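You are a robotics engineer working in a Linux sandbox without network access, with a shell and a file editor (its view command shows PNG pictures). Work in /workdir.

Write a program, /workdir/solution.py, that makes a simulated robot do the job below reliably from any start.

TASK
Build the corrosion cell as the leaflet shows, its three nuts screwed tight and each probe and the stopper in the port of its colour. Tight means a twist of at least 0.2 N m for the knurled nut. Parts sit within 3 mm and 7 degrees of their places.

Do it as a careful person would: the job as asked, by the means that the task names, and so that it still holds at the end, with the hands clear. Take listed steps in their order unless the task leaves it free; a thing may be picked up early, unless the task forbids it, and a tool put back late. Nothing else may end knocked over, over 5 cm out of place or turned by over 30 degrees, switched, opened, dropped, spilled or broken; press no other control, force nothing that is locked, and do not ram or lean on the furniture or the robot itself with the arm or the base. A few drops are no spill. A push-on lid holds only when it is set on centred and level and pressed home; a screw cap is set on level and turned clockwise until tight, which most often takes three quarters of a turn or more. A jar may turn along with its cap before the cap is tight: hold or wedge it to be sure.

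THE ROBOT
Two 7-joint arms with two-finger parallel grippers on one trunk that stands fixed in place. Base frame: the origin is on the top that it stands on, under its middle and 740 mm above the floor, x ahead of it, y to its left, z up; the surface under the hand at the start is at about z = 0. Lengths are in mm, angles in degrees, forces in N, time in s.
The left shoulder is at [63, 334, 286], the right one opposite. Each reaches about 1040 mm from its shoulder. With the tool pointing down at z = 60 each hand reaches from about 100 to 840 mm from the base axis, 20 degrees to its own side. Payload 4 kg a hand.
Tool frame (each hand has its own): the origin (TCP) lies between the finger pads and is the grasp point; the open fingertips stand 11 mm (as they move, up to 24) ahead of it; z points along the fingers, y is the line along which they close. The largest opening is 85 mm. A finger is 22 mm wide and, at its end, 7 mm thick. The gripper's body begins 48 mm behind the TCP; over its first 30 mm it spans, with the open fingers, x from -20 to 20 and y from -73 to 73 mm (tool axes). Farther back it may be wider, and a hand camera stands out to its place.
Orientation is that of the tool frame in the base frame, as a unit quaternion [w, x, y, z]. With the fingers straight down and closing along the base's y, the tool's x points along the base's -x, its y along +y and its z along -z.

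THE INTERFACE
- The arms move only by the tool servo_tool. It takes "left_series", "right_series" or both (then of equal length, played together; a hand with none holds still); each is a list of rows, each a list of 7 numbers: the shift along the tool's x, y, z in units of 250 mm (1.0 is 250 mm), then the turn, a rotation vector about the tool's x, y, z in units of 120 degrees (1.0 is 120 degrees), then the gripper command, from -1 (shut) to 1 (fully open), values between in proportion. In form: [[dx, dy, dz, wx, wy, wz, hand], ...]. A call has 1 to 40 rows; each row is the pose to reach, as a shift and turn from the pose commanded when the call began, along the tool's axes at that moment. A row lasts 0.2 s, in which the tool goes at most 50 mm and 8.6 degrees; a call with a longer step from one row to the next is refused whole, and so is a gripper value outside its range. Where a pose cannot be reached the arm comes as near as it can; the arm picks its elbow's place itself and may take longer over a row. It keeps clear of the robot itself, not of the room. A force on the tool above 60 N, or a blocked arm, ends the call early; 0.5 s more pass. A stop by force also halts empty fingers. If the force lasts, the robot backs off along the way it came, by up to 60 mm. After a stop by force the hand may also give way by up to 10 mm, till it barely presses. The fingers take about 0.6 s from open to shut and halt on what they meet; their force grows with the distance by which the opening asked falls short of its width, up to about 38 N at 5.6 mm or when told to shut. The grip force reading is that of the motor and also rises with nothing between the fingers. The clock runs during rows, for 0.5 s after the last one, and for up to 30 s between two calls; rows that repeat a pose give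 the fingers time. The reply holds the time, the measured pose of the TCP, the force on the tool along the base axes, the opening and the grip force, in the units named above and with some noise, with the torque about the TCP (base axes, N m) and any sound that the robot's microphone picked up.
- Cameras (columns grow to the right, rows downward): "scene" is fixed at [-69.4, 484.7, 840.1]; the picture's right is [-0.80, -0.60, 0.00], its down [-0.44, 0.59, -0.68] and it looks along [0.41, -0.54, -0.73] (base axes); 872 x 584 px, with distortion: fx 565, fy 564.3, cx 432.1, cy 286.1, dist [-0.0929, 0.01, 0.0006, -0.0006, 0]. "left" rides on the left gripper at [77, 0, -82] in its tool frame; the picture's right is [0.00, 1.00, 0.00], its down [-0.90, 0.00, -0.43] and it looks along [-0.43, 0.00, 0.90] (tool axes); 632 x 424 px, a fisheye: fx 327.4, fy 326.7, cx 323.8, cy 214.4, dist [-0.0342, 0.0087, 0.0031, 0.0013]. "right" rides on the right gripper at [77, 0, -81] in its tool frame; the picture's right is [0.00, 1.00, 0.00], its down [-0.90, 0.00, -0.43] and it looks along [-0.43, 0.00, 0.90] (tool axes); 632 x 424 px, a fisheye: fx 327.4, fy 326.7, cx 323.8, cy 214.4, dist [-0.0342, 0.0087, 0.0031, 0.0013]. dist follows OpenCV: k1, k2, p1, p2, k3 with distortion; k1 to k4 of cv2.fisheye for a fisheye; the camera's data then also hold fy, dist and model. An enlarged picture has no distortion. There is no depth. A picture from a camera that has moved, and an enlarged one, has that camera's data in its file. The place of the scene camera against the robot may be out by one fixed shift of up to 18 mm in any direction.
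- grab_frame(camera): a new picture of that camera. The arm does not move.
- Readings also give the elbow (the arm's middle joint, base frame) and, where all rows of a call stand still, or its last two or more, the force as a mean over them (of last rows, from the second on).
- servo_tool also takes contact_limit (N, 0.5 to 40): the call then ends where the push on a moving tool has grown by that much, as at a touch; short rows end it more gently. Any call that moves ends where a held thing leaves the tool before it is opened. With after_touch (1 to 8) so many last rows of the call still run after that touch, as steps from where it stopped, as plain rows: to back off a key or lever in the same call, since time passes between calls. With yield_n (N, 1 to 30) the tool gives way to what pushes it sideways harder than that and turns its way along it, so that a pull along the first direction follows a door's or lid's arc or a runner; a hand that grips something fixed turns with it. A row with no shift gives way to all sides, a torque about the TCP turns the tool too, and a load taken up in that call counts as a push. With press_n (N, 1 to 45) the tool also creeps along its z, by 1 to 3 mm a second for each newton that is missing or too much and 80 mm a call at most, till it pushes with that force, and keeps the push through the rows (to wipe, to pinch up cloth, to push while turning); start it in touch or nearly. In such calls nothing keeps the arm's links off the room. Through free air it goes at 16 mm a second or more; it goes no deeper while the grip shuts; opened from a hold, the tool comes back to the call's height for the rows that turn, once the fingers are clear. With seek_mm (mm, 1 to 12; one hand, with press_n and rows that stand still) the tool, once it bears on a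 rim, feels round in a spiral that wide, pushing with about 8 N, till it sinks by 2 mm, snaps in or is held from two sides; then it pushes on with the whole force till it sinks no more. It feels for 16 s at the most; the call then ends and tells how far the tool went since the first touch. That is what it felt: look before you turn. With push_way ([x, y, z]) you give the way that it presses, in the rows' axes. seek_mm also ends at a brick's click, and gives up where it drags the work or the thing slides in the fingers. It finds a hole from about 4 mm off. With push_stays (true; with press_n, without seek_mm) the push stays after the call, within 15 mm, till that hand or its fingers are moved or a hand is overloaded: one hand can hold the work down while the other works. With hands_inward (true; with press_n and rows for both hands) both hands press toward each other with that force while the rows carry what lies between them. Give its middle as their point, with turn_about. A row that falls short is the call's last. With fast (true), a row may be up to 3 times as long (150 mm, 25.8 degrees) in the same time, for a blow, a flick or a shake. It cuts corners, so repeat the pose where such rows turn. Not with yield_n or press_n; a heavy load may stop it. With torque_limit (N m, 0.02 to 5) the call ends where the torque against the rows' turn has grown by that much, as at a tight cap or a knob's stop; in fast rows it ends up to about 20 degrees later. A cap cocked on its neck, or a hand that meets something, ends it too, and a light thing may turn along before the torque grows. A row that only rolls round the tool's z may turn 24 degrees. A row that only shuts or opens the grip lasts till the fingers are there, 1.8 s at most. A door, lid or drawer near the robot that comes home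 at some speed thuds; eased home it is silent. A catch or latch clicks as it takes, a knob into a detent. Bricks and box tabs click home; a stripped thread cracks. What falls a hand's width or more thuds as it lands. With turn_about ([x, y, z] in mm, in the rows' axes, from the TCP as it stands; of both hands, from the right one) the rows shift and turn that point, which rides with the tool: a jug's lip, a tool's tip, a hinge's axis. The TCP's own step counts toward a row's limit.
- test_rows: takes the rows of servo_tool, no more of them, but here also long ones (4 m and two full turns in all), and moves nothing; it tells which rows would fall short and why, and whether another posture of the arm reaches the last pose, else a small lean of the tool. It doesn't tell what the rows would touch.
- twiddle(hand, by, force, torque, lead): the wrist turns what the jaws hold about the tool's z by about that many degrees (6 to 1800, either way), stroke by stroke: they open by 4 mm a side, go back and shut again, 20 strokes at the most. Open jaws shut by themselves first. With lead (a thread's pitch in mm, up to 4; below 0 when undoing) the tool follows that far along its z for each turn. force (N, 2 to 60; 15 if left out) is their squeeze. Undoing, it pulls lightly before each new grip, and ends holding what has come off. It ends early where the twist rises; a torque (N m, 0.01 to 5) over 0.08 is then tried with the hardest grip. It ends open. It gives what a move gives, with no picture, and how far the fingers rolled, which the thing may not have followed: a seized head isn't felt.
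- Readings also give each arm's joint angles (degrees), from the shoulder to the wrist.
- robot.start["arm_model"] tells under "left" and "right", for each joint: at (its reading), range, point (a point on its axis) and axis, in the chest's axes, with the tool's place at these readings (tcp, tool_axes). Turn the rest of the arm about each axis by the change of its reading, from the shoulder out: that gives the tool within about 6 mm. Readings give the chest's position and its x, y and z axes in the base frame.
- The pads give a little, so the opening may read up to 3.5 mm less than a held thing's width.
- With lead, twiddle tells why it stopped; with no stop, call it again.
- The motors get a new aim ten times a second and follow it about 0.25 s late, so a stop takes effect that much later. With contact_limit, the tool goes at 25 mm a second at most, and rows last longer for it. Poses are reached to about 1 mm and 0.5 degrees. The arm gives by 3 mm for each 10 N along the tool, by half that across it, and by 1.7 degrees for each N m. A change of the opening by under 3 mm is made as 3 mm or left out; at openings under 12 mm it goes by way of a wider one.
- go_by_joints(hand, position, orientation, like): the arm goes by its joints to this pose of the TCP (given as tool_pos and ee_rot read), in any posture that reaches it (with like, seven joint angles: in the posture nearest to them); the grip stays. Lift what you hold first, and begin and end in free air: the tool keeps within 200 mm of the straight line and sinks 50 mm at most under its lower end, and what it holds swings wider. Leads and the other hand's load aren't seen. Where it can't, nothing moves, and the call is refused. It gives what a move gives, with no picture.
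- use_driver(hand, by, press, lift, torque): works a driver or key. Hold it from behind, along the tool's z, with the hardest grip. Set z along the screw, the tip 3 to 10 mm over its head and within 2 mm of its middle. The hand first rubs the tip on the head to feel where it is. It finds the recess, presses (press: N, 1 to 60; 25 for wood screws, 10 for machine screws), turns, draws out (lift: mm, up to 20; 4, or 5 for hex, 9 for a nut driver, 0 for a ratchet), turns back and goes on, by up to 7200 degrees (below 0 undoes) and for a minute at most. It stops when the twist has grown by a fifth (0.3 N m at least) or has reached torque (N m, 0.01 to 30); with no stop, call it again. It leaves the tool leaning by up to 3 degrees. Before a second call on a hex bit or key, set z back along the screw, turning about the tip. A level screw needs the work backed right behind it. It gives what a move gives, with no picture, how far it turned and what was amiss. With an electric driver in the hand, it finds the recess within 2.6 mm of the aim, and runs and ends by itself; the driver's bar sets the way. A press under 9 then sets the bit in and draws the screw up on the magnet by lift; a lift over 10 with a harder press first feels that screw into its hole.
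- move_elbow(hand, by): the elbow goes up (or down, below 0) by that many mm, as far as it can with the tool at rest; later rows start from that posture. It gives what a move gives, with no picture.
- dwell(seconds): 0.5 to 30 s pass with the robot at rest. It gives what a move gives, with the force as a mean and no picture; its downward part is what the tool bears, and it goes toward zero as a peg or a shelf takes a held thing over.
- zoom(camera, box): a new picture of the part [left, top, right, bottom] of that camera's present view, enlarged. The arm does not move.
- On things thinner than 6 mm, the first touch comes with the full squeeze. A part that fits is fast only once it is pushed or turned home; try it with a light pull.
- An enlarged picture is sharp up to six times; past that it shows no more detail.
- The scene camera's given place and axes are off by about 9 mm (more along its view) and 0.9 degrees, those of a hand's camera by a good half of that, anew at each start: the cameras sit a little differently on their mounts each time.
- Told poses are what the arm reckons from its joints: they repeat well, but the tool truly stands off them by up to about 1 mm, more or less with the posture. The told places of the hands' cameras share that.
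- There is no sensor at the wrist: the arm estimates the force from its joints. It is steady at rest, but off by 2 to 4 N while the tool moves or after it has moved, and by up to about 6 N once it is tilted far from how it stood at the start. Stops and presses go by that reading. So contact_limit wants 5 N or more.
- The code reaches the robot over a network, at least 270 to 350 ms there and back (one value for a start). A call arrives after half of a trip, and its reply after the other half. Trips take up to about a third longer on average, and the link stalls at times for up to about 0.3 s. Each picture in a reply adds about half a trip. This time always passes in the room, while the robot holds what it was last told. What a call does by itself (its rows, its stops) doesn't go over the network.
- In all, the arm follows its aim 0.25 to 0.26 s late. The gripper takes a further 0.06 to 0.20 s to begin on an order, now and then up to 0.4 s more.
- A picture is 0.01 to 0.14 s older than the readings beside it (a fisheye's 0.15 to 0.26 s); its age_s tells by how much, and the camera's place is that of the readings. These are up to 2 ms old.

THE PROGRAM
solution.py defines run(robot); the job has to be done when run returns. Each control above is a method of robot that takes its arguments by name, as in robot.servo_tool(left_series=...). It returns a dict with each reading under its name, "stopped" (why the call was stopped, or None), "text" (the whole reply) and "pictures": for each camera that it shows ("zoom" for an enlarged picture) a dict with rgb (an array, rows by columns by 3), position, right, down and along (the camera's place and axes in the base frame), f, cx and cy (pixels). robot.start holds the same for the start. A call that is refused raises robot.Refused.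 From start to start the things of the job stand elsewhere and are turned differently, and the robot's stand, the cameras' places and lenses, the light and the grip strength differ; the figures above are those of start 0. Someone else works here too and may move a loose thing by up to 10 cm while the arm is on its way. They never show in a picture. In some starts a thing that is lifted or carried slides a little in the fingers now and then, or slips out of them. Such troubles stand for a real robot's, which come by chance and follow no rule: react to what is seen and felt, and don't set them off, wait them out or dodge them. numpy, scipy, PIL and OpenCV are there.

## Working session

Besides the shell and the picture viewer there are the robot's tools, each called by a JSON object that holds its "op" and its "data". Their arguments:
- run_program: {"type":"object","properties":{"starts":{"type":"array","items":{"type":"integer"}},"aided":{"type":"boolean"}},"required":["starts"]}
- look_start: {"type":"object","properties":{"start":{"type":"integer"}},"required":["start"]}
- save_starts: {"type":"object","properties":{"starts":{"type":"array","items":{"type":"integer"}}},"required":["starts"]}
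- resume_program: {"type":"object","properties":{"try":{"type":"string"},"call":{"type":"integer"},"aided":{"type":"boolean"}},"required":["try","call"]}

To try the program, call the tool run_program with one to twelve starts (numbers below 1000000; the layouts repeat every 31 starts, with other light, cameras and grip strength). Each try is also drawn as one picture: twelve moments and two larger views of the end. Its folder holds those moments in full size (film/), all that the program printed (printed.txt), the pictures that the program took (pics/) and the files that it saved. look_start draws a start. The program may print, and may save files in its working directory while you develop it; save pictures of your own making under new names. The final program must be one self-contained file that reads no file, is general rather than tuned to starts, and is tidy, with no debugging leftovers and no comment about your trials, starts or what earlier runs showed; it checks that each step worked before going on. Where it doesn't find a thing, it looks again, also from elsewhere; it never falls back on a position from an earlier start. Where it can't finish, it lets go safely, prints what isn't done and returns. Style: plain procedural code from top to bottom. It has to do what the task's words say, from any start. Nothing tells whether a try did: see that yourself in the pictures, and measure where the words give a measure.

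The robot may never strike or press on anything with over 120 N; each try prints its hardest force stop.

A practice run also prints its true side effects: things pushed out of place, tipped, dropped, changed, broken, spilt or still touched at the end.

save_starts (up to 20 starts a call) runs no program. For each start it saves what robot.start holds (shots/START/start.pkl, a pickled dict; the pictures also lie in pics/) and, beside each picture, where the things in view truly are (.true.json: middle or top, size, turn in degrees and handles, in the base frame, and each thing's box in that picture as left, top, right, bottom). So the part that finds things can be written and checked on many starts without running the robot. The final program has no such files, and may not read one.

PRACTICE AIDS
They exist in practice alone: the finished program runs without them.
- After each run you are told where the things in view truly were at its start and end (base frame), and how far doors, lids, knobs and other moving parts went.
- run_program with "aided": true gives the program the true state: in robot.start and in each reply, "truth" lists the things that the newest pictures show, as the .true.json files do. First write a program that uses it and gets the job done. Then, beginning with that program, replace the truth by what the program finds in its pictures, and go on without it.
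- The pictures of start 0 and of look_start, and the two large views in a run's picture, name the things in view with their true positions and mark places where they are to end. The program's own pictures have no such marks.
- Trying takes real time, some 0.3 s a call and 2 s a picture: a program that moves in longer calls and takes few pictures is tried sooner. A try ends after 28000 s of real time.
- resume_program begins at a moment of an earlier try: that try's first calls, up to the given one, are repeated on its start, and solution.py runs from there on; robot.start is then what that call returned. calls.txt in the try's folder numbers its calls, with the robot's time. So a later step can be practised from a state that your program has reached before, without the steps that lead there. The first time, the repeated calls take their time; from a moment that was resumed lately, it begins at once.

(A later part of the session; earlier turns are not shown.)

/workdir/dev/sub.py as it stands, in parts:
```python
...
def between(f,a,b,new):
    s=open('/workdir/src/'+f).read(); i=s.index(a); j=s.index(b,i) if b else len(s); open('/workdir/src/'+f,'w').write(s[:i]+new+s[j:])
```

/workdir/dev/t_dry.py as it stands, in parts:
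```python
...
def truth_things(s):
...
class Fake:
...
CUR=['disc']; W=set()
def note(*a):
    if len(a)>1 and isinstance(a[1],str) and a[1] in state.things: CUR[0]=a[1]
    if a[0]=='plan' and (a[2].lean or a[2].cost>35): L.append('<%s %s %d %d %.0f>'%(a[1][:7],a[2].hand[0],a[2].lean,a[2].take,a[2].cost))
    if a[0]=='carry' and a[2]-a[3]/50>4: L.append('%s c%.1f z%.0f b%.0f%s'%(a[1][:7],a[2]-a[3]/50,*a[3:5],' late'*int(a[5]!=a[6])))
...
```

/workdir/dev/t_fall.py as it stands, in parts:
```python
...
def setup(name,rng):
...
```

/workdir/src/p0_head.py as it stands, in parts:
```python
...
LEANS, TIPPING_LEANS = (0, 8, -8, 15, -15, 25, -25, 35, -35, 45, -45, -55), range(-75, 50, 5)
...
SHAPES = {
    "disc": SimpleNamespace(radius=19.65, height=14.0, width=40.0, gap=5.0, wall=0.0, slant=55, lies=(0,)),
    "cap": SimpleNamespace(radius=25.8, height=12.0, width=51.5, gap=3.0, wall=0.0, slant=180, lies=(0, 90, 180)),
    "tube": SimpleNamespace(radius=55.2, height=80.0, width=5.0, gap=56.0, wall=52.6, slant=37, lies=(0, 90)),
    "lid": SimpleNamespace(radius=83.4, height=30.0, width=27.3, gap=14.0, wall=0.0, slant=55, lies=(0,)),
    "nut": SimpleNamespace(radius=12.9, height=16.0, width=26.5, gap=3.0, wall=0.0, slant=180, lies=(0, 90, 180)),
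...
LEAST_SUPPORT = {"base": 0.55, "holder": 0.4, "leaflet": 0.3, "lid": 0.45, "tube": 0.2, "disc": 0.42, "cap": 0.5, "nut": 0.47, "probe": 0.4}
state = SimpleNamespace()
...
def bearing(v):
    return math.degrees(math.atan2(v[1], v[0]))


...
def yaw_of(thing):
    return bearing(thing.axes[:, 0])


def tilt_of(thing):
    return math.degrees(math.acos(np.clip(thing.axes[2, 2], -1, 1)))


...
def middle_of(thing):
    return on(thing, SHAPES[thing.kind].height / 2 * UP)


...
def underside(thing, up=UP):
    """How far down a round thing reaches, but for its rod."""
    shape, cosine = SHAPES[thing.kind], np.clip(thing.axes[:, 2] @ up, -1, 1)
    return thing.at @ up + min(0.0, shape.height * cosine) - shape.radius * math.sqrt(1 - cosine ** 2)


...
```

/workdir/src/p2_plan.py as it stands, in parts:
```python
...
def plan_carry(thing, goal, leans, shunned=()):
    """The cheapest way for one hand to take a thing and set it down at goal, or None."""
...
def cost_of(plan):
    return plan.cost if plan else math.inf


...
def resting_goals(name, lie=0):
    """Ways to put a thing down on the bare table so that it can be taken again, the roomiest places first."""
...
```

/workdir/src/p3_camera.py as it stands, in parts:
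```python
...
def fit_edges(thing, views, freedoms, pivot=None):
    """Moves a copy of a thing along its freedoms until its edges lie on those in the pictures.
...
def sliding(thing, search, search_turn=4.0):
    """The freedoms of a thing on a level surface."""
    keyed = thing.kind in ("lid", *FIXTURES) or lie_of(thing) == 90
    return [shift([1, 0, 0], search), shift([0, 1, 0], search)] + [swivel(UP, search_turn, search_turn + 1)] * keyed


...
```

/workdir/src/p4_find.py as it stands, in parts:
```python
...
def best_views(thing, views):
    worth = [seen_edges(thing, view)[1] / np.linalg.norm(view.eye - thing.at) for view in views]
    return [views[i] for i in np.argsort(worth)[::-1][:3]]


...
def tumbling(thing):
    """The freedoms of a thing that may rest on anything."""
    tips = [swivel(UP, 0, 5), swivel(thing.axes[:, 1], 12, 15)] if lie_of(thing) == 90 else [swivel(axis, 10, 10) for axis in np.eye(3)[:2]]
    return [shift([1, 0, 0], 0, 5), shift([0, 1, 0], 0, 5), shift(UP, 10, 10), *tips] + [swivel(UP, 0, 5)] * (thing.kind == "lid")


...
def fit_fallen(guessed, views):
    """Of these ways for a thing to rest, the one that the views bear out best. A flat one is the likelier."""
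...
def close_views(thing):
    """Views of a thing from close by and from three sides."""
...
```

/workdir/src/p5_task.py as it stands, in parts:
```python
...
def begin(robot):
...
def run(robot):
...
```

```bash
cd /workdir && cat dev/drop.py dev/cfg.py; cat dev/log.py; cat build.sh; cat dev/t_fallen.py
```

```text
_carry=carry; _DROPPED=set(); _RNG=[None]
def _truth_of(name,near):
    th=new_thing(name,near); key={'probe':name.replace('first ','').replace('second ','')}.get(th.kind,th.kind)
    c=[t for t in TRUTH[0] or [] if t['name'].endswith(key) and (th.kind=='probe' or t['name']!='gas tube')]
    return [(t['centre'],t['tilt']) for t in sorted(c,key=lambda t:apart(t['centre'],near))[:1]]
def carry(name,plan):
    if name in _DROPPED or not plan.goal.seat or name not in _MODES: return _carry(name,plan)
    _DROPPED.add(name); rng=_RNG[0]; mode=rng.choice(_MODES[name]); hand=plan.hand; thing=state.things[name]
    if mode=='route':
        (p0,R0),(p,R)=state.aim[hand],pose_for(plan); p=p+max(plan.goal.entry+50,110-plan.goal.at[2])*UP
        way=plan_route(name,hand,(p,R),R0,R,0.0); move(hand,*way.first,step=25); poses=route(hand,state.aim[hand],way.end,way.bow)
        play(hand,poses[:max(1,int(len(poses)*rng.uniform(0.15,1.0)))])
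    else:
        goals=[g for g in resting_goals(name)[:5] if 330<apart(g.at,SHOULDER[hand])<600] or resting_goals(name); goal=goals[rng.integers(len(goals))]
        goal.at=goal.at+(rod_of(name)-40*(name in PROBES))*UP; goal.entry=0
        _carry(name,SimpleNamespace(**{**vars(plan),'goal':goal,'leave':bearing(goal.at-SHOULDER[hand])})); p,R=state.aim[hand]
        if name not in PROBES:
            lean={'tube':-62}.get(thing.kind,-75 if mode=='tilt' else -85); move(hand,p+25*UP,R); move(hand,p+(25 if name=='tube' else -25)*UP,tool_axes(heading_of(R),lean))
    if opening(hand)>2: set_opening(hand,85)
    ask('dwell',seconds=2); note('dropped',name,mode); print(name,mode,end=': ')
    return False
_search=search
def search(name,views):
    _search(name,views)
    if name in state.things: t=state.things[name]; print('found',middle_of(t).round(),round(tilt_of(t)),'%.2f'%t.support,'true',_truth_of(name,t.at),end='; ')
    else: print('-',end=' ')
def run(robot):
    _set_truth(robot.start); begin(robot)
    try:
        survey(); _RNG[0]=np.random.default_rng(int(state.things['base'].at[0]*10))
        for name in _PARTS:
            if name in NUTS: state.studs[name]=STUD_BEARINGS[NUTS.index(name)]
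            try: fit_part(name); print('ok',name)
            except Unfinished as e:
                print('FAILED',e); note('failed',name,str(e)); clear_hands()
                if name in ('tube','lid'): break
    except Exception:
        traceback.print_exc(file=_LOG); _LOG.flush(); print('CRASH')
    note('end')
_PARTS=['cap','tube','lid','first nut','second nut','reference electrode','temperature probe']
_MODES={'cap':['tilt'],'tube':['tilt'],'first nut':['tilt'],'second nut':['tilt'],'reference electrode':['tilt'],'temperature probe':['tilt']}
_PARTS.insert(0,'disc')


import pickle, time, traceback
TRUTH=[None]; _LOG=open('log.txt','w'); _META=[]; _TAG=[('start',)]; _T0=time.time()
def _fmt(x):
    if isinstance(x,SimpleNamespace): return '{'+' '.join(f'{k}={_fmt(v)}' for k,v in vars(x).items())+'}'
    if isinstance(x,(float,np.floating)): return '%.2f'%x
    if isinstance(x,dict): return ' '.join(f'{k}={_fmt(v)}' for k,v in x.items())
    if isinstance(x,list): return '['+' '.join(map(_fmt,x))+']'
    if isinstance(x,np.ndarray): return str(x.round(2).tolist())
    return str(x)
def note(*a):
    if a[0] not in('fit','candidate','mount','carry','plan'): _TAG[0]=a
    print('## %.0f %.0f'%(state.now['clock'],time.time()-_T0),*map(_fmt,a),file=_LOG,flush=True)
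def _set_truth(r):
    t=r.get('truth')
    if t is not None: TRUTH[0]=t['things'] if isinstance(t,dict) else t
_ask=ask; _N=[0]
def ask(method,**k):
    h=k.get('hand') or k.get('camera') or ('left' if 'left_series' in k else 'right' if 'right_series' in k else None)
    opts={a:b for a,b in k.items() if a not in('left_series','right_series','hand','like','orientation')}
    try: r=_ask(method,**k)
    except state.robot.Refused as e:
        print('   REFUSED',method,h,_fmt(opts)[:200],str(e)[:300],file=_LOG,flush=True); raise
    _N[0]+=1
    extra=[l[:260] for l in r['text'].split('\n') if l and not l.startswith(('left_','right_','chest','clock','truth','left joints','right joints'))]
    if method=='grab_frame':
        _set_truth(r)
        tag=_TAG[0]; nm=tag[1] if len(tag)>1 and isinstance(tag[1],str) else ''
        if TRUTH[0] and nm in state.things:
            th=state.things[nm]; key={'probe':nm.replace('first ','').replace('second ',''),'base':'cell base'}.get(th.kind,th.kind)
            c=[t for t in TRUTH[0] if t['name'].endswith(key) and (th.kind=='probe' or t['name']!='gas tube')]
            c.sort(key=lambda t:np.linalg.norm(np.array(t['centre'])-tool_pose(h)[0]))
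            print('   truth',len(_META),[(t['centre'],t['yaw'],t['tilt'],t['foot_top_z']) for t in c[:1]],file=_LOG,flush=True)
    elif method=='test_rows':
        if 'every row' not in r['text']: print('  ',_N[0],'test_rows',r['text'][:400],file=_LOG,flush=True)
    elif method not in('dwell','zoom') and h:
        print('  ',_N[0],method[:5],h[0],r[h+'_tool_pos'],'F',r[h+'_wrist_force'],'Tz',r[h+'_torque'][2],'w',r[h+'_width'],r[h+'_grasp_force'],'j',[round(v) for v in r[h+'_joint angles']],{a:b for a,b in opts.items() if a!='position'} or '',extra or '',file=_LOG,flush=True)
    return r
_make_view=make_view
def make_view(hand,picture,p,width):
    _META.append(dict(tag=tuple(_fmt(x) if not isinstance(x,(str,int,float)) else x for x in _TAG[0]),hand=hand,picture={k:v for k,v in picture.items() if k!='rgb'},p=list(p),width=width,truth=TRUTH[0],call=_N[0],mount=state.mounts[hand].copy(),things={n:(t.kind,t.at.copy(),t.axes.copy(),{'in_port':t.in_port}) for n,t in state.things.items()}))
    print('   view',len(_META)-1,file=_LOG,flush=True)
    cv2.imwrite('v%03d.png'%(len(_META)-1),picture['rgb'][...,::-1])
    pickle.dump(_META,open('meta.pkl','wb'))
    return _make_view(hand,picture,p,width)
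_run=run
def run(robot):
    _set_truth(robot.start)
    try: _run(robot)
    except Exception:
        traceback.print_exc(file=_LOG); _LOG.flush(); print('CRASH')
    note('end')
#!/bin/bash
# build.sh dev | final
cd /workdir
python3 - "$1" <<'PY'
import sys,re
parts=[open('src/'+f).read().strip('\n') for f in ('p0_head.py','p1_motion.py','p2_plan.py','p3_camera.py','p4_find.py','p5_task.py')]
s='\n\n\n'.join(parts)+'\n'
if sys.argv[1]=='final': s=''.join(l for l in s.splitlines(True) if not re.match(r'\s*(note|peek)\(',l))
else: s+=open('dev/log.py').read()
open('solution.py','w').write(s)
PY
python3 -c "import ast;ast.parse(open('/workdir/solution.py').read())"; python3 -m pyflakes solution.py 2>/dev/null | head; wc -l solution.py
# offline: fit_fallen on logged find_again events; the truth gives the rough spot
import sys; sys.path.insert(0,'/workdir/dev')
from v import *
from ev import events
def true_of(name,ids,near):
    th=new_thing(name,near); key={'probe':name.replace('first ','').replace('second ','')}.get(th.kind,th.kind)
    c=[t for i in ids for t in state.M[i]['truth'] or [] if t['name'].endswith(key) and (th.kind=='probe' or t['name']!='gas tube')]
    return min(c,key=lambda t:apart(t['centre'],near)) if c else None
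CASES=[('016_start31','cap',range(33,39),(210,84,0)),('016_start31','tube',range(48,54),(140,-86,0)),('016_start31','first nut',range(70,76),(386,192,0)),('016_start31','second nut',range(104,110),(354,82,0)),
('016_start34','tube',range(48,54),(264,-110,0)),('016_start39','cap',range(33,37),(145,-278,0)),('016_start39','cap',range(33,35),(145,-278,0)),('016_start39','tube',range(506,512),(297,171,0)),('016_start39','first nut',range(549,553),(570,146,0)),
('016_start39','second nut',range(642,648),(225,167,0)),('016_start39','reference electrode',range(670,676),(310,241,0)),('016_start40','tube',range(46,51),(245,-272,0)),
('014_start6','tube',range(56,59),(168,232,0)),('015_start8','disc',range(38,43),(285,13,14)),('015_start9','first nut',range(53,56),(276,-170,0)),('015_start16','disc',range(38,41),(227,-247,0))]
if __name__=='__main__':
  items=[]
  for run,name,ids,at in CASES:
    if len(sys.argv)>1 and not re.search(sys.argv[1],run+name): continue
    load(run); state.things=things_at(ids[0]); state.things.pop(name,None); vs=[view(i) for i in ids]; t0=time.time()
    fit=fit_fallen(guesses(new_thing(name,np.array(at)+[3,-3,0])),vs); t=true_of(name,ids,at)
    print(run,name,middle_of(fit).round(1),'tilt %.1f sup %.2f n %d'%(tilt_of(fit),fit.support,fit.count),is_genuine(fit,vs),'| true',t and (t['centre'],t['tilt']),'%.1fs'%(time.time()-t0))
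    items.append((draw(best_views(fit,vs)[0],fit,220),run[-2:]+name[:6]))
  tile(items,6)
```

```bash
cd /workdir && cat dev/sub.py && python3 - <<'E'
import sys; sys.path.insert(0,'dev')
from sub import *
between('src/p4_find.py','def fit_fallen(','def close_views(','''def fit_fallen(guessed, views):
    """Of these ways for a thing to rest, the one that the views bear out best. One that is not propped up is the likelier."""

    def evidence(fit):
        level = min(abs(tilt_of(fit) - lie) for lie in (0, 90, 180)) < 0.01
        return (fit.support - LEAST_SUPPORT[fit.kind] * (0.84 if level else 1.0)) * fit.count

    views, floor = best_views(guessed[0], views), underside(guessed[0]) - 1 - SHAPES[guessed[0].kind].radius / 25
    fits = loose = sorted([fit_edges(guess, views, sliding(guess, 10, 8), middle_of(guess)) for guess in guessed], key=evidence)[::-1]
    for most in (5, 2) if len(fits) > 1 else ():
        loose = sorted([fit_edges(fit, views, tumbling(fit), middle_of(fit)) for fit in loose[:most]], key=evidence)[::-1]
        fits = fits + [fit for fit in loose if underside(fit) > floor]
    best = max(fits, key=evidence)
    note("candidate", best.name, guessed[0].at, "best", middle_of(best), tilt_of(best), best.support, best.count)
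    return best


''')
E
./build.sh dev; sed -n '/^def fit_fallen/,/^def close_views/p' src/p4_find.py | tail -5; timeout 570 python3 dev/t_fallen.py 2>&1 | tail -20
```

```text
def sub(f,a,b):
    s=open('/workdir/src/'+f).read(); assert s.count(a)==1,(f,a,s.count(a)); open('/workdir/src/'+f,'w').write(s.replace(a,b))
def between(f,a,b,new):
    s=open('/workdir/src/'+f).read(); i=s.index(a); j=s.index(b,i) if b else len(s); open('/workdir/src/'+f,'w').write(s[:i]+new+s[j:])
1788 solution.py
    note("candidate", best.name, guessed[0].at, "best", middle_of(best), tilt_of(best), best.support, best.count)
    return best


def close_views(thing):
016_start31 cap [209.6  83.2   6. ] tilt 0.0 sup 0.95 n 456 True | true ([210.0, 84.0, 6.0], 0) 1.7s
016_start31 tube [140.3 -85.9  40. ] tilt 0.0 sup 0.55 n 1164 True | true ([140.0, -86.0, 40.0], 0) 3.7s
016_start31 first nut [385.9 191.2   8. ] tilt 180.0 sup 0.81 n 334 True | true ([386.0, 192.0, 8.0], 180) 1.5s
016_start31 second nut [354.3  81.6   8. ] tilt 180.0 sup 0.82 n 336 True | true None 1.4s
016_start34 tube [ 264.5 -109.5   54.8] tilt 90.0 sup 0.45 n 1161 True | true ([264.0, -110.0, 55.0], 90) 3.5s
016_start39 cap [ 145.5 -277.5    6. ] tilt 180.0 sup 0.87 n 614 True | true ([145.0, -278.0, 6.0], 180) 2.2s
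016_start39 cap [ 145.2 -277.3    9.4] tilt 176.6 sup 0.94 n 214 True | true ([145.0, -278.0, 6.0], 180) 0.8s
016_start39 tube [299.2 172.4  40. ] tilt 0.0 sup 0.19 n 1083 True | true ([297.0, 171.0, 46.0], 7) 3.3s
016_start39 first nut [570.1 145.5   8. ] tilt 180.0 sup 0.68 n 286 True | true None 1.4s
016_start39 second nut [225.3 166.6   8. ] tilt 180.0 sup 0.77 n 334 True | true None 1.4s
016_start39 reference electrode [310.3 241.4   9.8] tilt 87.4 sup 0.81 n 269 True | true None 1.4s
016_start40 tube [ 244.5 -271.8   48. ] tilt 8.8 sup 0.56 n 1136 True | true ([245.0, -272.0, 48.0], 9) 3.3s
014_start6 tube [167.4 232.9  54.2] tilt 90.0 sup 0.44 n 1164 True | true ([168.0, 232.0, 55.0], 90) 3.1s
015_start8 disc [285.6  13.1  24.7] tilt 9.4 sup 0.89 n 270 True | true ([285.0, 13.0, 24.0], 10) 0.3s
015_start9 first nut [ 276.6 -168.8   17.5] tilt 93.3 sup 0.69 n 277 True | true ([276.0, -170.0, 14.0], 90) 1.3s
015_start16 disc [ 226.8 -246.3    7. ] tilt 0.0 sup 0.70 n 243 True | true ([227.0, -247.0, 7.0], 180) 0.3sTraceback (most recent call last):
  File "<stdin>", line 3, in <module>
  File "/workdir/dev/sub.py", line 4, in between
    s=open('/workdir/src/'+f).read(); i=s.index(a); j=s.index(b,i) if b else len(s); open('/workdir/src/'+f,'w').write(s[:i]+new+s[j:])
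      ~~~~^^^^^^^^^^^^^^^^^^^
FileNotFoundError: [Errno 2] No such file or directory: '/workdir/src/src/p4_find.py'
```

```bash
cd /workdir && python3 - <<'E'
import sys; sys.path.insert(0,'dev')
from sub import *
between('p4_find.py','def fit_fallen(','def close_views(','''def fit_fallen(guessed, views):
    """Of these ways for a thing to rest, the one that the views bear out best. One that is not propped up is the likelier."""

    def evidence(fit):
        level = min(abs(tilt_of(fit) - lie) for lie in (0, 90, 180)) < 0.01
        return (fit.support - LEAST_SUPPORT[fit.kind] * (0.84 if level else 1.0)) * fit.count

    views, floor = best_views(guessed[0], views), underside(guessed[0]) - 1 - SHAPES[guessed[0].kind].radius / 25
    fits = loose = sorted([fit_edges(guess, views, sliding(guess, 10, 8), middle_of(guess)) for guess in guessed], key=evidence)[::-1]
    for most in (5, 2) if len(fits) > 1 else ():
        loose = sorted([fit_edges(fit, views, tumbling(fit), middle_of(fit)) for fit in loose[:most]], key=evidence)[::-1]
        fits = fits + [fit for fit in loose if underside(fit) > floor]
    best = max(fits, key=evidence)
    note("candidate", best.name, guessed[0].at, "best", middle_of(best), tilt_of(best), best.support, best.count)
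    return best


''')
E
./build.sh dev; timeout 570 python3 dev/t_fallen.py 2>&1 | tail -20
```

```text
1791 solution.py
016_start31 cap [209.6  83.2   6. ] tilt 0.0 sup 0.95 n 456 True | true ([210.0, 84.0, 6.0], 0) 1.8s
016_start31 tube [140.3 -85.9  40. ] tilt 0.0 sup 0.55 n 1164 True | true ([140.0, -86.0, 40.0], 0) 3.7s
016_start31 first nut [385.9 191.2   8. ] tilt 180.0 sup 0.81 n 334 True | true ([386.0, 192.0, 8.0], 180) 1.4s
016_start31 second nut [354.3  81.6   8. ] tilt 180.0 sup 0.82 n 336 True | true None 1.4s
016_start34 tube [ 264.5 -109.5   54.8] tilt 90.0 sup 0.45 n 1161 True | true ([264.0, -110.0, 55.0], 90) 3.4s
016_start39 cap [ 145.5 -277.5    6. ] tilt 180.0 sup 0.87 n 614 True | true ([145.0, -278.0, 6.0], 180) 1.9s
016_start39 cap [ 145.2 -277.3    9.4] tilt 176.6 sup 0.94 n 214 True | true ([145.0, -278.0, 6.0], 180) 0.8s
016_start39 tube [297.2 171.   46. ] tilt 6.6 sup 0.42 n 1136 True | true ([297.0, 171.0, 46.0], 7) 3.6s
016_start39 first nut [570.1 145.5   8. ] tilt 180.0 sup 0.68 n 286 True | true None 1.4s
016_start39 second nut [225.3 166.6   8. ] tilt 180.0 sup 0.77 n 334 True | true None 1.3s
016_start39 reference electrode [310.1 241.3   8.2] tilt 90.0 sup 0.77 n 267 True | true None 1.3s
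016_start40 tube [ 244.5 -271.8   47.9] tilt 8.8 sup 0.57 n 1136 True | true ([245.0, -272.0, 48.0], 9) 3.3s
014_start6 tube [167.4 232.9  54.2] tilt 90.0 sup 0.44 n 1164 True | true ([168.0, 232.0, 55.0], 90) 3.1s
015_start8 disc [285.6  13.3  24.9] tilt 7.4 sup 0.89 n 275 True | true ([285.0, 13.0, 24.0], 10) 0.4s
015_start9 first nut [ 276.1 -169.    12.9] tilt 90.0 sup 0.65 n 277 True | true ([276.0, -170.0, 14.0], 90) 1.3s
015_start16 disc [ 226.8 -246.3    7. ] tilt 0.0 sup 0.70 n 243 True | true ([227.0, -247.0, 7.0], 180) 0.4s
```

```bash
cd /workdir; cat dev/t_dry.py; cat dev/t_fall.py; ls pics | head -40
```

```text
# dry run of the task logic with a kinematic stand-in for the robot and perfect sight
import sys,time,pickle,os,re,json,glob
for f in ('p0_head.py','p1_motion.py','p2_plan.py','p3_camera.py','p4_find.py','p5_task.py'): exec(compile(open('/workdir/src/'+f).read(),f,'exec'))
_src=open('/workdir/dev/p4_aided_old.py').read(); exec(_src[:_src.index('def is_table')].replace("new_thing('nut',c)","new_thing(NUTS[0],c)").replace("new_thing('probe',c+rod*UP)","new_thing([n for n in PROBES if n.endswith(k)][0],c+rod*UP)"))
def truth_things(s):
    seen=[]
    for f in glob.glob(f'/workdir/shots/{s}/**/*.true.json',recursive=True):
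        t=json.load(open(f)); seen+=_things_from(t['things'] if isinstance(t,dict) else t)
    out={}
    for k,t in seen:
        if any(apart(t.at,o.at)<5 and o.kind==t.kind for o in out.values()): continue
        names=[n for n in (NUTS if k=='nut' else [n for n in PROBES if n.endswith(k)] if t.kind=='probe' else [k]) if n not in out]
        if names: t.name=names[0]; out[names[0]]=t
    return out
class Fake:
    class Refused(Exception): pass
    def __init__(s):
        s.pose={h:around(h,0,350,400) for h in HANDS}; s.w=dict.fromkeys(HANDS,85.); s.t=0; s.start=s.reply(); s.n=0
    def reply(s):
        r={'clock':s.t,'stopped':None,'text':''}
        for h in HANDS:
            x,y,z,w=Rotation.from_matrix(s.pose[h][1]).as_quat(); r.update({h+'_tool_pos':list(s.pose[h][0]),h+'_ee_rot':[w,x,y,z],h+'_width':s.w[h],h+'_grasp_force':20,h+'_torque':[0,0,0.3*(len(state.studs)==3 and thread_left(list(state.studs)[-1])<0.2) if hasattr(state,'studs') else 0]})
        return r
    def servo_tool(s,left_series=None,right_series=None,contact_limit=None,torque_limit=None,**k):
        h='left' if left_series else 'right'; rows=np.array(left_series or right_series); p,R=s.pose[h]; assert len(rows)<=40
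        d=np.diff(np.vstack([np.zeros(7),rows]),axis=0); assert np.linalg.norm(d[:,:3],axis=1).max()*250<=50,d
        for r in d: assert np.linalg.norm(r[3:6])*120<=(8.6 if np.abs(r[[0,1,3,4]]).max()>1e-9 else 24),r
        r=rows[-1]; s.pose[h]=(p+R@r[:3]*250-(R[:,2]*3 if contact_limit in(8,) else 0),R@turn(r[3:6],120)); s.w[h]=(r[6]+1)*42.5 if r[6]>-1 else SHAPES[state.things[CUR[0]].kind].width; s.t+=0.2*len(rows)+1; s.n+=1
        for r in rows:
            q=(p+R@r[:3]*250,R@turn(r[3:6],120)); dist=np.linalg.norm(q[0]-WRIST_TO_TCP*q[1][:,2]-SHOULDER[h]); j=posture(h,*q)
            if j[5]<-15: j[4],j[6]=180-abs(j[4]),180-abs(j[6])
            if not 255<dist<725 or abs(j[5])>115 or abs(j[6])>170 or abs(j[4])>165: W.add((sys._getframe(4).f_code.co_name if sys._getframe(3).f_code.co_name=='move' else sys._getframe(3).f_code.co_name,int(round(dist,-1)),*[int(round(v,-1)) for v in j[4:]]))
        return {**s.reply(),'stopped':'torque' if torque_limit else None}
    def go_by_joints(s,hand,position,orientation,like):
        w,x,y,z=orientation; s.pose[hand]=(np.array(position),Rotation.from_quat([x,y,z,w]).as_matrix()); s.t+=4; s.n+=1; return s.reply()
    def test_rows(s,**k): return {'text':''}
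CUR=['disc']; W=set()
def note(*a):
    if len(a)>1 and isinstance(a[1],str) and a[1] in state.things: CUR[0]=a[1]
    if a[0]=='plan' and (a[2].lean or a[2].cost>35): L.append('<%s %s %d %d %.0f>'%(a[1][:7],a[2].hand[0],a[2].lean,a[2].take,a[2].cost))
    if a[0]=='carry' and a[2]-a[3]/50>4: L.append('%s c%.1f z%.0f b%.0f%s'%(a[1][:7],a[2]-a[3]/50,*a[3:5],' late'*int(a[5]!=a[6])))
def look(h): return None
def sight(*a): return True
sight_held=sight_height=sight
def survey():
    state.things=truth_things(S); assert len(state.things)==16,sorted(state.things)
    feet=[rows[rows[:,2]<25] for rows in [robot_body(),*map(body,state.things.values())]]; state.table=ConvexHull(np.vstack(feet)[:,:2]).equations
if __name__=='__main__':
  for S in map(int,sys.argv[1:]):
    L=[]; W=set(); t0=time.time(); r=Fake()
    try: run(r)
    except AssertionError as e: print('ASSERT',str(e)[:300])
    print(S,'%.0fs cpu, %.0fs %d calls'%(time.time()-t0,r.t,r.n),'|'.join(L),W or '',flush=True)
# dry run of the recovery planning with random fallen poses
exec(open('/workdir/dev/t_dry.py').read().split("if __name__")[0])
def note(*a):
    if len(a)>1 and isinstance(a[1],str) and a[1] in state.things: CUR[0]=a[1]
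    if a[0]=='plan': L.append('<%s %d>%d c%.0f%s>'%(a[2].hand[0],a[2].lean,a[2].lean+a[2].tip,a[2].cost,'S'*a[2].goal.seat))
    if a[0]=='carry' and a[2]-a[3]/50>6: L.append('c%.1f z%.0f'%(a[2]-a[3]/50,a[3]))
ORDER=['disc','cap','tube','lid',*NUTS,*PROBES]
def setup(name,rng):
    survey()
    for n,s in zip(NUTS,STUD_BEARINGS): state.studs[n]=s
    for n in ORDER[:ORDER.index(name)]:
        t=state.things[n]; g=seat_of(n); t.at=g.at-6*UP*(n in NUTS); t.axes=g.axes; t.in_port=n in PROBES; state.cell.append(n)
    start=state.things[name].at; rows=obstacles([name]); rows=rows[rows[:,2]-rows[:,3]<125]
    for _ in range(999):
        at=level_with(start+(seat_of(name).at-start)*rng.uniform()+rng.normal(0,45,3),0); lie=rng.choice(SHAPES[state.things[name].kind].lies[1:])
        t=laid(name,at,lie,rng.uniform(0,360)); sh=SHAPES[t.kind]
        pts=on(t,np.vstack([drum(sh.radius,0,sh.height,12),np.outer(np.linspace(0,-rod_of(name),8),UP)]))
        if (np.linalg.norm(pts[:,None,:2]-rows[None,:,:2],axis=2)-rows[:,3]).min()>8: state.things[name]=t; return t,(np.linalg.norm(middle_of(t)[:2]-rows[:,:2],axis=1)-rows[:,3]).min()
if __name__=='__main__':
  for S in map(int,sys.argv[2:]):
    rng=np.random.default_rng(S)
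    for name in ('cap','tube',NUTS[1],NUTS[2],'reference electrode','first graphite electrode','port stopper','temperature probe','gas tube'):
        if not re.search(sys.argv[1],name): continue
        L=[]; W=set(); t0=time.time(); r=Fake(); begin(r); t,free=setup(name,rng); s=f'{S} {name[:8]} {t.at.round()} {lie_of(t)} free {free:.0f}'
        try: fit_part(name)
        except (Unfinished,AssertionError) as e: L.append('FAIL '+str(e)[:60])
        print(s,'%.0fs'%(time.time()-t0),' '.join(L),str(sorted(W)[:2]) if W else '',flush=True)
a.png
m.png
m1.png
m2.png
```

```bash
cd /workdir && sed -i 's/^def sight(\*a): return True/def sight(*a,**k): return True/' dev/t_dry.py && (timeout 560 python3 dev/t_dry.py 0 1 2 3 4 5 6 7 8 9 > /tmp/d1.txt 2>&1 & timeout 560 python3 dev/t_dry.py 10 11 12 13 14 15 16 17 18 19 > /tmp/d2.txt 2>&1; wait); cut -c1-330 /tmp/d1.txt /tmp/d2.txt
```

```text
0 5s cpu, 1111s 400 calls <third n r 35 -40 42> 
1 7s cpu, 1137s 412 calls <cap l 15 80 24>|cap c6.4 z162 b0|<third n l 15 0 22> 
2 7s cpu, 1134s 419 calls <disc r -15 120 26>|<cap l 8 0 17>|<third n l 8 -100 14> 
3 7s cpu, 1115s 406 calls <third n l 8 30 18>|<first n r 25 -70 35>|<port st r 8 -50 34> 
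4 21s cpu, 1117s 400 calls <third n r -55 90 159>|third n c7.2 z224 b0|<first g r 8 20 18>|<second  r 8 -20 26>|<port st l -8 -100 21>|<gas tub l -8 -80 30> {('set_opening', 320, -20, 50, -180), ('travel', 400, -10, 70, 180), ('take', 380, -10, 70, 180), ('take', 350, -20, 60, 180), ('take', 390, -10, 70, 180), ('take', 360, -10
5 5s cpu, 1078s 393 calls <cap l 8 40 16> 
6 6s cpu, 1082s 393 calls <cap l 35 90 43>|cap c4.6 z161 b140 
7 6s cpu, 1087s 393 calls <disc l 35 50 49> 
8 7s cpu, 1060s 382 calls disc c11.3 z153 b-70 late 
9 5s cpu, 1066s 383 calls  
10 5s cpu, 1110s 401 calls <disc r 8 -140 16>|<second  r 8 -20 28>|<tempera r 8 0 19> 
11 7s cpu, 1216s 452 calls  
12 8s cpu, 1110s 401 calls <first n l 25 -20 38>|<second  r 8 0 26> 
13 6s cpu, 1105s 399 calls <second  l 8 40 18> 
14 7s cpu, 1089s 400 calls <third n l 8 0 15>|<second  l -8 -150 34> 
15 6s cpu, 1101s 398 calls <cap l 35 50 40> 
16 6s cpu, 1088s 395 calls <cap l 15 40 27> 
17 6s cpu, 1123s 410 calls <disc l 15 40 20>|<first n l 8 -20 21> 
18 6s cpu, 1115s 409 calls <disc r 15 10 24>|<cap l 15 -110 29> 
19 5s cpu, 1096s 395 calls <cap l 8 10 19> 
```

```bash
cd /workdir && grep -h "plan .*nut" runs/014_start4/log.txt | cut -c1-260; grep -h "take third nut\|take second nut\|take first nut" runs/014_start4/log.txt | head -12; cat > /tmp/t4.py <<'E'
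exec(open('/workdir/dev/t_dry.py').read().split("if __name__")[0])
_n=note
def note(*a):
    _n(*a)
    if a[0]=='plan' and 'nut' in a[1]: print(a[1],state.things[a[1]].at.round(),{k:v for k,v in vars(a[2]).items() if k!='goal'},a[2].goal.at.round())
S=4; L=[]; r=Fake(); run(r); print(W)
print({n:(t.at.round().tolist(),round(yaw_of(t))) for n,t in truth_things(4).items()})
E
python3 /tmp/t4.py
```

```text
## 434 605 plan first nut {hand=right lean=0 side=1 take=40.00 leave=50.00 goal={at=[242.42, -102.9, 110.32] yaw=None entry=11.00 seat=True} cost=6.33}
## 589 859 plan third nut {hand=left lean=0 side=1 take=40.00 leave=-60.00 goal={at=[338.24, -161.73, 110.21] yaw=None entry=11.00 seat=True} cost=16.57}
## 778 1172 plan second nut {hand=right lean=-55 side=1 take=90.00 leave=50.00 goal={at=[390.0, 220.0, 0.0] yaw=None entry=0.00 seat=False} cost=150.67}
## 858 1258 plan second nut {hand=left lean=0 side=1 take=-20.00 leave=-50.00 goal={at=[329.64, -33.53, 110.59] yaw=None entry=11.00 seat=True} cost=5.28}
## 447 614 take first nut 45
## 453 618 take first nut 0
## 614 877 take third nut 45
## 620 881 take third nut 0
## 804 1191 take second nut 45
## 811 1198 take second nut 0
## 877 1271 take second nut 45
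## 884 1276 take second nut 0
first nut [ 414. -345.    0.] {'lean': 0, 'tip': 0.0, 'side': 1, 'endwise': False, 'width': 26.5, 'hand': 'right', 'take': np.float64(40.0), 'leave': np.float64(50.0), 'cost': np.float64(6.276754555450527)} [ 242. -103.  110.]
second nut [  98. -197.    0.] {'lean': 0, 'tip': 0.0, 'side': 1, 'endwise': False, 'width': 26.5, 'hand': 'left', 'take': np.float64(40.0), 'leave': np.float64(-60.0), 'cost': np.float64(15.228804983904347)} [ 338. -161.  110.]
third nut [ 154. -356.    0.] {'lean': -55, 'tip': 0.0, 'side': 1, 'endwise': False, 'width': 26.5, 'hand': 'right', 'take': np.float64(90.0), 'leave': np.float64(-40.0), 'cost': np.float64(158.57528878165425)} [490.  80.   0.]
third nut [488.  82.   0.] {'lean': 0, 'tip': 0.0, 'side': 1, 'endwise': False, 'width': 26.5, 'hand': 'left', 'take': np.float64(-30.0), 'leave': np.float64(-50.0), 'cost': np.float64(5.195538149609451)} [329. -32. 110.]
{('travel', 380, -10, 70, 170), ('carry', 400, -10, 90, 170), ('carry', 390, -10, 70, 180), ('take', 370, -10, 60, 180), ('take', 360, -10, 60, 180), ('take', 330, -20, 50, -180), ('take', 340, -20, 60, 180), ('take', 380, -10, 70, 180), ('carry', 260, 160, -30, 170), ('carry', 260, 180, -30, 180), ('take', 350, -10, 60, 180), ('travel', 370, -10, 70, 170), ('carry', 400, -10, 80, 170), ('take', 390, -10, 70, 180), ('carry', 390, -10, 80, 170), ('carry', 410, -10, 90, 170), ('take', 350, -20, 60, 180), ('take', 340, -20, 50, -180), ('set_opening', 320, -20, 50, -180), ('travel', 400, -10, 70, 180), ('take', 320, -20, 50, -180)}
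{'base': ([310.0, -98.0, 0.0], 94), 'disc': ([139.0, -64.0, 0.0], 0), 'cap': ([292.0, 317.0, 0.0], 0), 'tube': ([154.0, 168.0, 0.0], 0), 'lid': ([436.0, 97.0, 0.0], -4), 'first graphite electrode': ([274.0, -287.0, 100.0], 0), 'second graphite electrode': ([250.0, -397.0, 100.0], 0), 'gas tube': ([237.0, -348.0, 100.0], 0), 'temperature probe': ([300.0, -383.0, 100.0], 0), 'port stopper': ([224.0, -300.0, 100.0], 0), 'reference electrode': ([287.0, -335.0, 100.0], 0), 'first nut': ([414.0, -345.0, 0.0], 0), 'second nut': ([98.0, -197.0, 0.0], 0), 'third nut': ([154.0, -356.0, 0.0], 0), 'leaflet': ([487.0, -250.0, 0.0], -92), 'holder': ([262.0, -342.0, 0.0], -75)}
```

```bash
cd /workdir && (timeout 560 python3 dev/t_fall.py 'cap|tube$|nut|^ref|stopper' 0 1 2 3 5 6 7 8 > /tmp/d1.txt 2>&1 & timeout 560 python3 dev/t_fall.py 'cap|^tube|nut|graph|temp' 10 11 12 13 14 15 16 17 > /tmp/d2.txt 2>&1; wait); cat /tmp/d1.txt /tmp/d2.txt | wc -l; grep -c FAIL /tmp/d1.txt /tmp/d2.txt; cat /tmp/d1.txt /tmp/d2.txt | grep "FAIL\|Error\|\[(" | cut -c1-220
```

```text
71
/tmp/d1.txt:25
/tmp/d2.txt:8
0 tube [328. 271.  55.] 90 free 79 18s <r 0>0 c26> <r -5>-5 c29> <r 0>0 c30> <r 5>5 c34> <r 5>5 c36> <r -5>-5 c39> <l 5>5 c39> <r 0>0 c41> <r -10>-10 c34> <l 10>10 c37> <r -5>-5 c44> <r -15>-15 c40> <l 15>15 c38> <r 0>0 
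0 second n [ 275. -255.   13.] 90 free 31 11s FAIL no grip reaches the second nut 
0 referenc [ 283. -268.    8.] 90 free 29 5s FAIL no grip reaches the reference electrode 
0 port sto [ 352. -247.    8.] 90 free 36 7s FAIL no grip reaches the port stopper 
0 gas tube [ 279. -270.    8.] 90 free 40 2s FAIL no grip reaches the gas tube 
1 cap [152. 558.  12.] 180 free 150 9s <l -55>35 c132> <r 40>-50 c94> <r 0>0 c9S> [('carry', 330, -40, 60, 170), ('take', 310, -60, 50, -170)]
1 tube [237. 340.  55.] 90 free 67 37s <l -15>-15 c53> <l -15>-15 c68> <r 20>20 c68> <r 15>15 c71> <l -20>-20 c72> <l -20>-20 c72> <r 25>25 c73> <r 30>30 c79> <r 10>10 c83> <l -15>-15 c83> <r 20>20 c83> <r 15>15 c86> <l 
1 second n [458.  -9.  16.] 180 free 43 15s <r 35>-54 c157> <l 40>-50 c98> <l 0>0 c8S> [('carry', 440, -20, 70, 170), ('let_go', 390, -30, 60, 180)]
1 referenc [303.  17.   8.] 90 free 17 1s FAIL no grip reaches the reference electrode 
1 port sto [263.  15.   8.] 90 free 28 6s FAIL no grip reaches the port stopper 
2 second n [309. -60.  16.] 180 free 26 32s FAIL no grip reaches the second nut 
2 referenc [156. -81.   8.] 90 free 37 3s FAIL no grip reaches the reference electrode 
2 port sto [223. -72.   8.] 90 free 44 3s FAIL no grip reaches the port stopper 
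2 gas tube [201. -75.   8.] 90 free 31 7s FAIL no grip reaches the gas tube 
3 referenc [ 192. -348.    8.] 90 free 34 4s FAIL no grip reaches the reference electrode 
3 port sto [ 198. -332.    8.] 90 free 32 3s FAIL no grip reaches the port stopper 
3 gas tube [ 375. -355.    8.] 90 free 43 4s FAIL no grip reaches the gas tube 
5 tube [ 37. 242.  55.] 90 free 70 106s <r 10>10 c43> <r 15>15 c42> <r 20>20 c46> <r 25>25 c53> <r -25>-25 c55> <r 15>15 c57> <r 10>10 c58> <r 20>20 c61> <r -20>-20 c64> <r 25>25 c68> <r -25>-25 c70> <r 15>15 c72> <r 10>
5 referenc [408. -36.   8.] 90 free 26 1s FAIL no grip reaches the reference electrode 
5 port sto [409. -13.   8.] 90 free 26 7s FAIL no grip reaches the port stopper 
5 gas tube [ 238. -149.    8.] 90 free 31 1s FAIL no grip reaches the gas tube 
6 referenc [341. -33.   8.] 90 free 36 2s FAIL no grip reaches the reference electrode 
6 port sto [260. -74.   8.] 90 free 26 7s FAIL no grip reaches the port stopper 
7 tube [180. 118.  55.] 90 free 90 44s <r 0>0 c24> <l 5>5 c37> <r -5>-5 c29> <r 5>5 c29> <r 0>0 c39> <l 10>10 c35> <r -10>-10 c35> <r 10>10 c43> <r -5>-5 c44> <r 5>5 c44> <r 5>5 c44> <l 15>15 c40> <r -15>-15 c42> <r 10>1
7 third nu [295.  25.  16.] 180 free 60 30s <r 35>-55 c155> <r 40>-50 c88> <r 0>0 c5S> [('let_go', 390, -70, 60, 170), ('set_down', 390, -70, 60, 170)]
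7 port sto [257.  42.   8.] 90 free 65 5s FAIL no grip reaches the port stopper 
7 gas tube [322.  52.   8.] 90 free 30 2s FAIL no grip reaches the gas tube 
8 tube [286. 114.  55.] 90 free 83 65s <r 0>0 c25> <r 0>0 c27> <r -5>-5 c30> <r -5>-5 c32> <r 5>5 c33> <r 5>5 c35> <l 5>5 c37> <r -10>-10 c38> <r 0>0 c40> <r -10>-10 c36> <l 10>10 c39> <r 0>0 c42> <r 10>10 c43> <l -5>-5 
10 tube [146.  88.  55.] 90 free 91 32s <r 0>0 c25> <r 0>0 c25> <r -5>-5 c31> <r 5>5 c30> <r -5>-5 c31> <r 5>5 c30> <r 0>0 c40> <r -10>-10 c36> <r 10>10 c35> <r 0>0 c40> <r -10>-10 c37> <r 10>10 c35> <l 10>10 c43> <r 5>5
10 second n [427. -21.  13.] 90 free 61 1s <r 40>-50 c67> <l 0>0 c5S> [('travel', 720, 20, 120, 30)]
10 third nu [164. -39.  13.] 90 free 30 14s FAIL no grip reaches the third nut 
10 first gr [ 293. -185.    8.] 90 free 19 7s FAIL no grip reaches the first graphite electrode 
10 temperat [ 289. -156.    8.] 90 free 28 5s FAIL no grip reaches the temperature probe 
11 first gr [263. 106.   8.] 90 free 24 4s FAIL no grip reaches the first graphite electrode 
12 cap [368. 296.  12.] 180 free 59 373s <l 0>0 c4> <l 0>0 c4> <l 0>0 c5> <l 0>0 c5> <l 0>0 c5> <l 0>0 c6> <l 0>0 c7> <l 0>0 c7> <l 0>0 c12> <l 0>0 c12> <l 0>0 c19> <l 0>0 c20> <l 0>0 c20> <l 8>8 c13> <l 8>8 c14> <l 8>8 
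12 first gr [ 329. -170.    8.] 90 free 22 5s FAIL no grip reaches the first graphite electrode 
12 temperat [ 318. -159.    8.] 90 free 29 4s FAIL no grip reaches the temperature probe 
13 cap [256.  73.  26.] 90 free 44 1s <r 40>-50 c81> <r 0>0 c9S> [('take', 720, -10, 120, -10), ('take', 730, -10, 120, -10)]
```

```bash
cd /workdir && python3 - <<'E'
s=open('dev/t_dry.py').read()
s=s.replace("else SHAPES[state.things[CUR[0]].kind].width;","else (PLAN[0].width if PLAN[0] and PLAN[0].endwise else SHAPES[state.things[CUR[0]].kind].width);").replace("CUR=['disc'];","PLAN=[None]; CUR=['disc'];")
open('dev/t_dry.py','w').write(s)
s=open('dev/t_fall.py').read()
s=s.replace("    if a[0]=='plan': L.append('<%s %d>%d c%.0f%s>'%(a[2].hand[0],a[2].lean,a[2].lean+a[2].tip,a[2].cost,'S'*a[2].goal.seat))","    if a[0]=='plan': PLAN[0]=a[2]; L.append('<%s %d>%d c%.0f%s>'%(a[2].hand[0],a[2].lean,a[2].lean+a[2].tip,a[2].cost,'S'*a[2].goal.seat+'E'*a[2].endwise))\n    assert len(L)<9,'LOOP'")
open('dev/t_fall.py','w').write(s)
E
(timeout 500 python3 dev/t_fall.py 'cap|^tube' 0 1 2 3 4 5 6 7 8 9 > /tmp/d1.txt 2>&1 & timeout 500 python3 dev/t_fall.py 'cap|^tube' 10 11 12 13 14 15 16 17 18 19 > /tmp/d2.txt 2>&1; wait); cat /tmp/d1.txt /tmp/d2.txt | cut -c1-170
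```

```text
0 cap [159.  -6.  12.] 180 free 80 3s <r 40>-50 c75> <r 40>-50 c79> <r 0>0 c8S> 
0 tube [328. 271.  55.] 90 free 79 2s <r 0>0 c26E> <r -55>35 c69> <r 0>0 c3S> 
1 cap [152. 558.  12.] 180 free 150 7s <l -55>35 c132> <r 40>-50 c94> <r 0>0 c9S> [('carry', 330, -40, 60, 170), ('take', 310, -60, 50, -170)]
1 tube [237. 340.  55.] 90 free 67 5s <l -15>-15 c53E> <l -55>35 c74> <r 0>0 c4S> 
2 cap [309. 292.  12.] 180 free 101 2s <r -55>35 c71> <r 40>-50 c65> <r 0>0 c14S> 
2 tube [ 39. 210.  55.] 90 free 77 1s <r -55>35 c70> <l 0>0 c4S> 
3 cap [243. 103.  26.] 90 free 82 0s <r 40>-49 c70> <l 0>0 c8S> 
3 tube [142. -25.  55.] 90 free 103 4s <l -55>35 c90> <l 0>0 c3S> 
4 cap [315. 142.  12.] 180 free 46 9s <r -50>40 c79> <r 0>0 c6> <r 40>-50 c82> <r 0>0 c12S> [('carry', 730, -10, 120, -10), ('let_go', 730, -10, 120, -10)]
4 tube [293.  58.  55.] 90 free 74 2s <r -55>35 c88> <r 0>0 c4S> [('carry', 710, -30, 120, 140), ('take', 710, -30, 120, 140)]
5 cap [232. 369.  26.] 90 free 121 3s <r -5>-5 c26> <r -50>40 c61> <l 0>0 c14S> 
5 tube [ 37. 242.  55.] 90 free 70 10s <r 10>10 c43E> c12.5 z226 <l -55>35 c74> <l 0>0 c4S> 
6 cap [255. 197.  12.] 180 free 33 6s <l 40>-50 c106> <l 40>-50 c106> <l 0>0 c8S> 
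6 tube [247. 289.  55.] 90 free 98 2s <r -55>35 c68> <l 0>0 c3S> 
7 cap [354. 417.  26.] 90 free 95 2s <l 40>-49 c100> <l 0>0 c11S> 
7 tube [180. 118.  55.] 90 free 90 5s <r 0>0 c24E> <r -55>35 c78> <r 0>0 c4S> 
8 cap [284. 107.  12.] 180 free 36 29s <l 0>0 c9> <r -50>40 c77> <l 40>-50 c83> <l 0>0 c8S> 
8 tube [286. 114.  55.] 90 free 83 5s <r 0>0 c25E> <r -55>35 c87> <r 0>0 c3S> 
9 cap [141. 237.  26.] 90 free 67 2s <r 15>15 c52E> <r 35>-55 c100> <r 0>0 c9S> 
9 tube [266. 187.  55.] 90 free 63 4s <r 0>0 c26E> <r -55>35 c79> <r 0>0 c3S> 
10 cap [319.  81.  12.] 180 free 40 14s <l -55>35 c142> <l 35>-55 c78> <r 0>0 c10S> 
10 tube [146.  88.  55.] 90 free 91 2s <r 0>0 c25E> <r -55>35 c81> <r 0>0 c3S> [('travel', 710, -40, 120, 140)]
11 cap [365. 417.  26.] 90 free 34 2s <l 40>-50 c64> <l 0>0 c3> <r 0>0 c8S> 
11 tube [169. 516.  55.] 90 free 179 3s <r -55>35 c76> c22.4 z262 <r 0>0 c4S> 
12 cap [368. 296.  12.] 180 free 59 180s <l 0>0 c4> <l 0>0 c4> <l 0>0 c5> <l 0>0 c5> <l 0>0 c5> <l 0>0 c6> <l 0>0 c7> <l 0>0 c7> <l 0>0 c12> FAIL LOOP 
12 tube [311. 131.  55.] 90 free 106 2s <r -55>35 c93> <r 0>0 c3S> 
13 cap [256.  73.  26.] 90 free 44 1s <r 40>-50 c81> <r 0>0 c9S> [('take', 720, -10, 120, -10), ('take', 730, -10, 120, -10)]
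13 tube [285. 206.  55.] 90 free 96 7s <r 0>0 c26E> <r -55>35 c66> <r 0>0 c3S> 
14 cap [281.   9.  12.] 180 free 35 11s <r 40>-50 c97> <r 40>-50 c69> <r 0>0 c8S> [('carry', 710, 30, 120, -150), ('let_go', 710, 30, 120, -150)]
14 tube [190. 187.  55.] 90 free 120 2s <r -55>35 c79> <r 0>0 c3S> 
15 cap [173. 410.  12.] 180 free 87 4s <l 40>-50 c99> <l 40>-50 c70> <r 0>0 c8S> 
15 tube [172. 217.  55.] 90 free 110 7s <r 0>0 c35E> <r -55>35 c72> <r 0>0 c3S> 
16 cap [236. 358.  12.] 180 free 41 10s <l -55>35 c136> <r 40>-50 c82> <r 0>0 c8S> [('carry', 300, -30, 50, 170), ('carry', 320, -30, 60, 170)]
16 tube [328. 243.  55.] 90 free 82 4s <r -55>35 c89> c12.2 z172 <l 0>0 c4S> 
17 cap [298. 257.  26.] 90 free 33 3s <l 10>10 c53E> <r 35>-55 c92> <r 0>0 c8S> 
17 tube [175. 152.  55.] 90 free 76 6s <r 0>0 c26E> <r -55>35 c74> <r 0>0 c4S> 
18 cap [224. -40.  12.] 180 free 64 18s <r 40>-50 c123> <l 0>0 c14> <r 40>-50 c95> <l 0>0 c8S> 
18 tube [ 111. -115.   55.] 90 free 120 8s <l 0>0 c25E> <l -55>35 c78> <l 0>0 c4S> 
19 cap [296. 216.  26.] 90 free 47 4s <l 5>5 c33E> <r 40>-50 c78> <l 0>0 c12S> 
19 tube [251.  94.  55.] 90 free 52 5s <l -55>35 c113> <r 0>0 c3S> 
```

```bash
cd /workdir && cat > /tmp/t5.py <<'E'
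exec(open('/workdir/dev/t_fall.py').read().split("if __name__=='__main__':\n  for S in map(int,sys.argv[2:])")[0])
S=12; L=[]; r=Fake(); begin(r); t,free=setup('cap',np.random.default_rng(S))
print({n:t.at.round().tolist() for n,t in state.things.items() if t.kind!='probe'})
ups=resting_goals('cap')[:3]; print([g.at for g in resting_goals('cap')])
t.at[:2]=resting_goals('cap')[0].at[:2]
for g in resting_goals('cap',90)[:24]:
    a=plan_carry(t,g,TIPPING_LEANS); b=min([plan_carry(g,u,TIPPING_LEANS) for u in ups],key=cost_of)
    print(g.at.round(),round(bearing(g.axes[:,2])),'%.0f %.0f'%(cost_of(a),cost_of(b)))
E
python3 /tmp/t5.py
```

```text
{'base': [306.0, -40.0, 0.0], 'disc': [306.0, -40.0, 14.0], 'cap': [368.0, 296.0, 12.0], 'tube': [300.0, 150.0, 0.0], 'lid': [500.0, 244.0, 0.0], 'first nut': [80.0, -11.0, 0.0], 'second nut': [175.0, -49.0, 0.0], 'third nut': [386.0, -259.0, 0.0], 'leaflet': [498.0, -72.0, 0.0], 'holder': [279.0, -277.0, 0.0]}
[array([130., 140.,   0.]), array([ 130., -140.,    0.]), array([ 430., -180.,    0.]), array([150.,  80.,   0.]), array([310., 280.,   0.]), array([410., 120.,   0.]), array([150.,  20.,   0.]), array([250., 260.,   0.])]
[124. 140.  26.] 0 82 inf
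[126. 136.  26.] 45 inf 95
[130. 134.  26.] 90 inf inf
[134. 136.  26.] 135 103 inf
[136. 140.  26.] 180 inf 82
[134. 144.  26.] -135 95 inf
[130. 146.  26.] -90 inf inf
[126. 144.  26.] -45 inf 99
[ 124. -140.   26.] 0 87 inf
[ 126. -144.   26.] 45 inf 91
[ 130. -146.   26.] 90 inf inf
[ 134. -144.   26.] 135 inf inf
[ 136. -140.   26.] 180 inf 82
[ 134. -136.   26.] -135 91 inf
[ 130. -134.   26.] -90 inf inf
[ 126. -136.   26.] -45 inf inf
[ 424. -180.   26.] 0 inf inf
[ 426. -184.   26.] 45 inf inf
[ 430. -186.   26.] 90 84 inf
[ 434. -184.   26.] 135 inf inf
[ 436. -180.   26.] 180 inf inf
[ 434. -176.   26.] -135 inf inf
[ 430. -174.   26.] -90 inf 84
[ 426. -176.   26.] -45 inf inf
```

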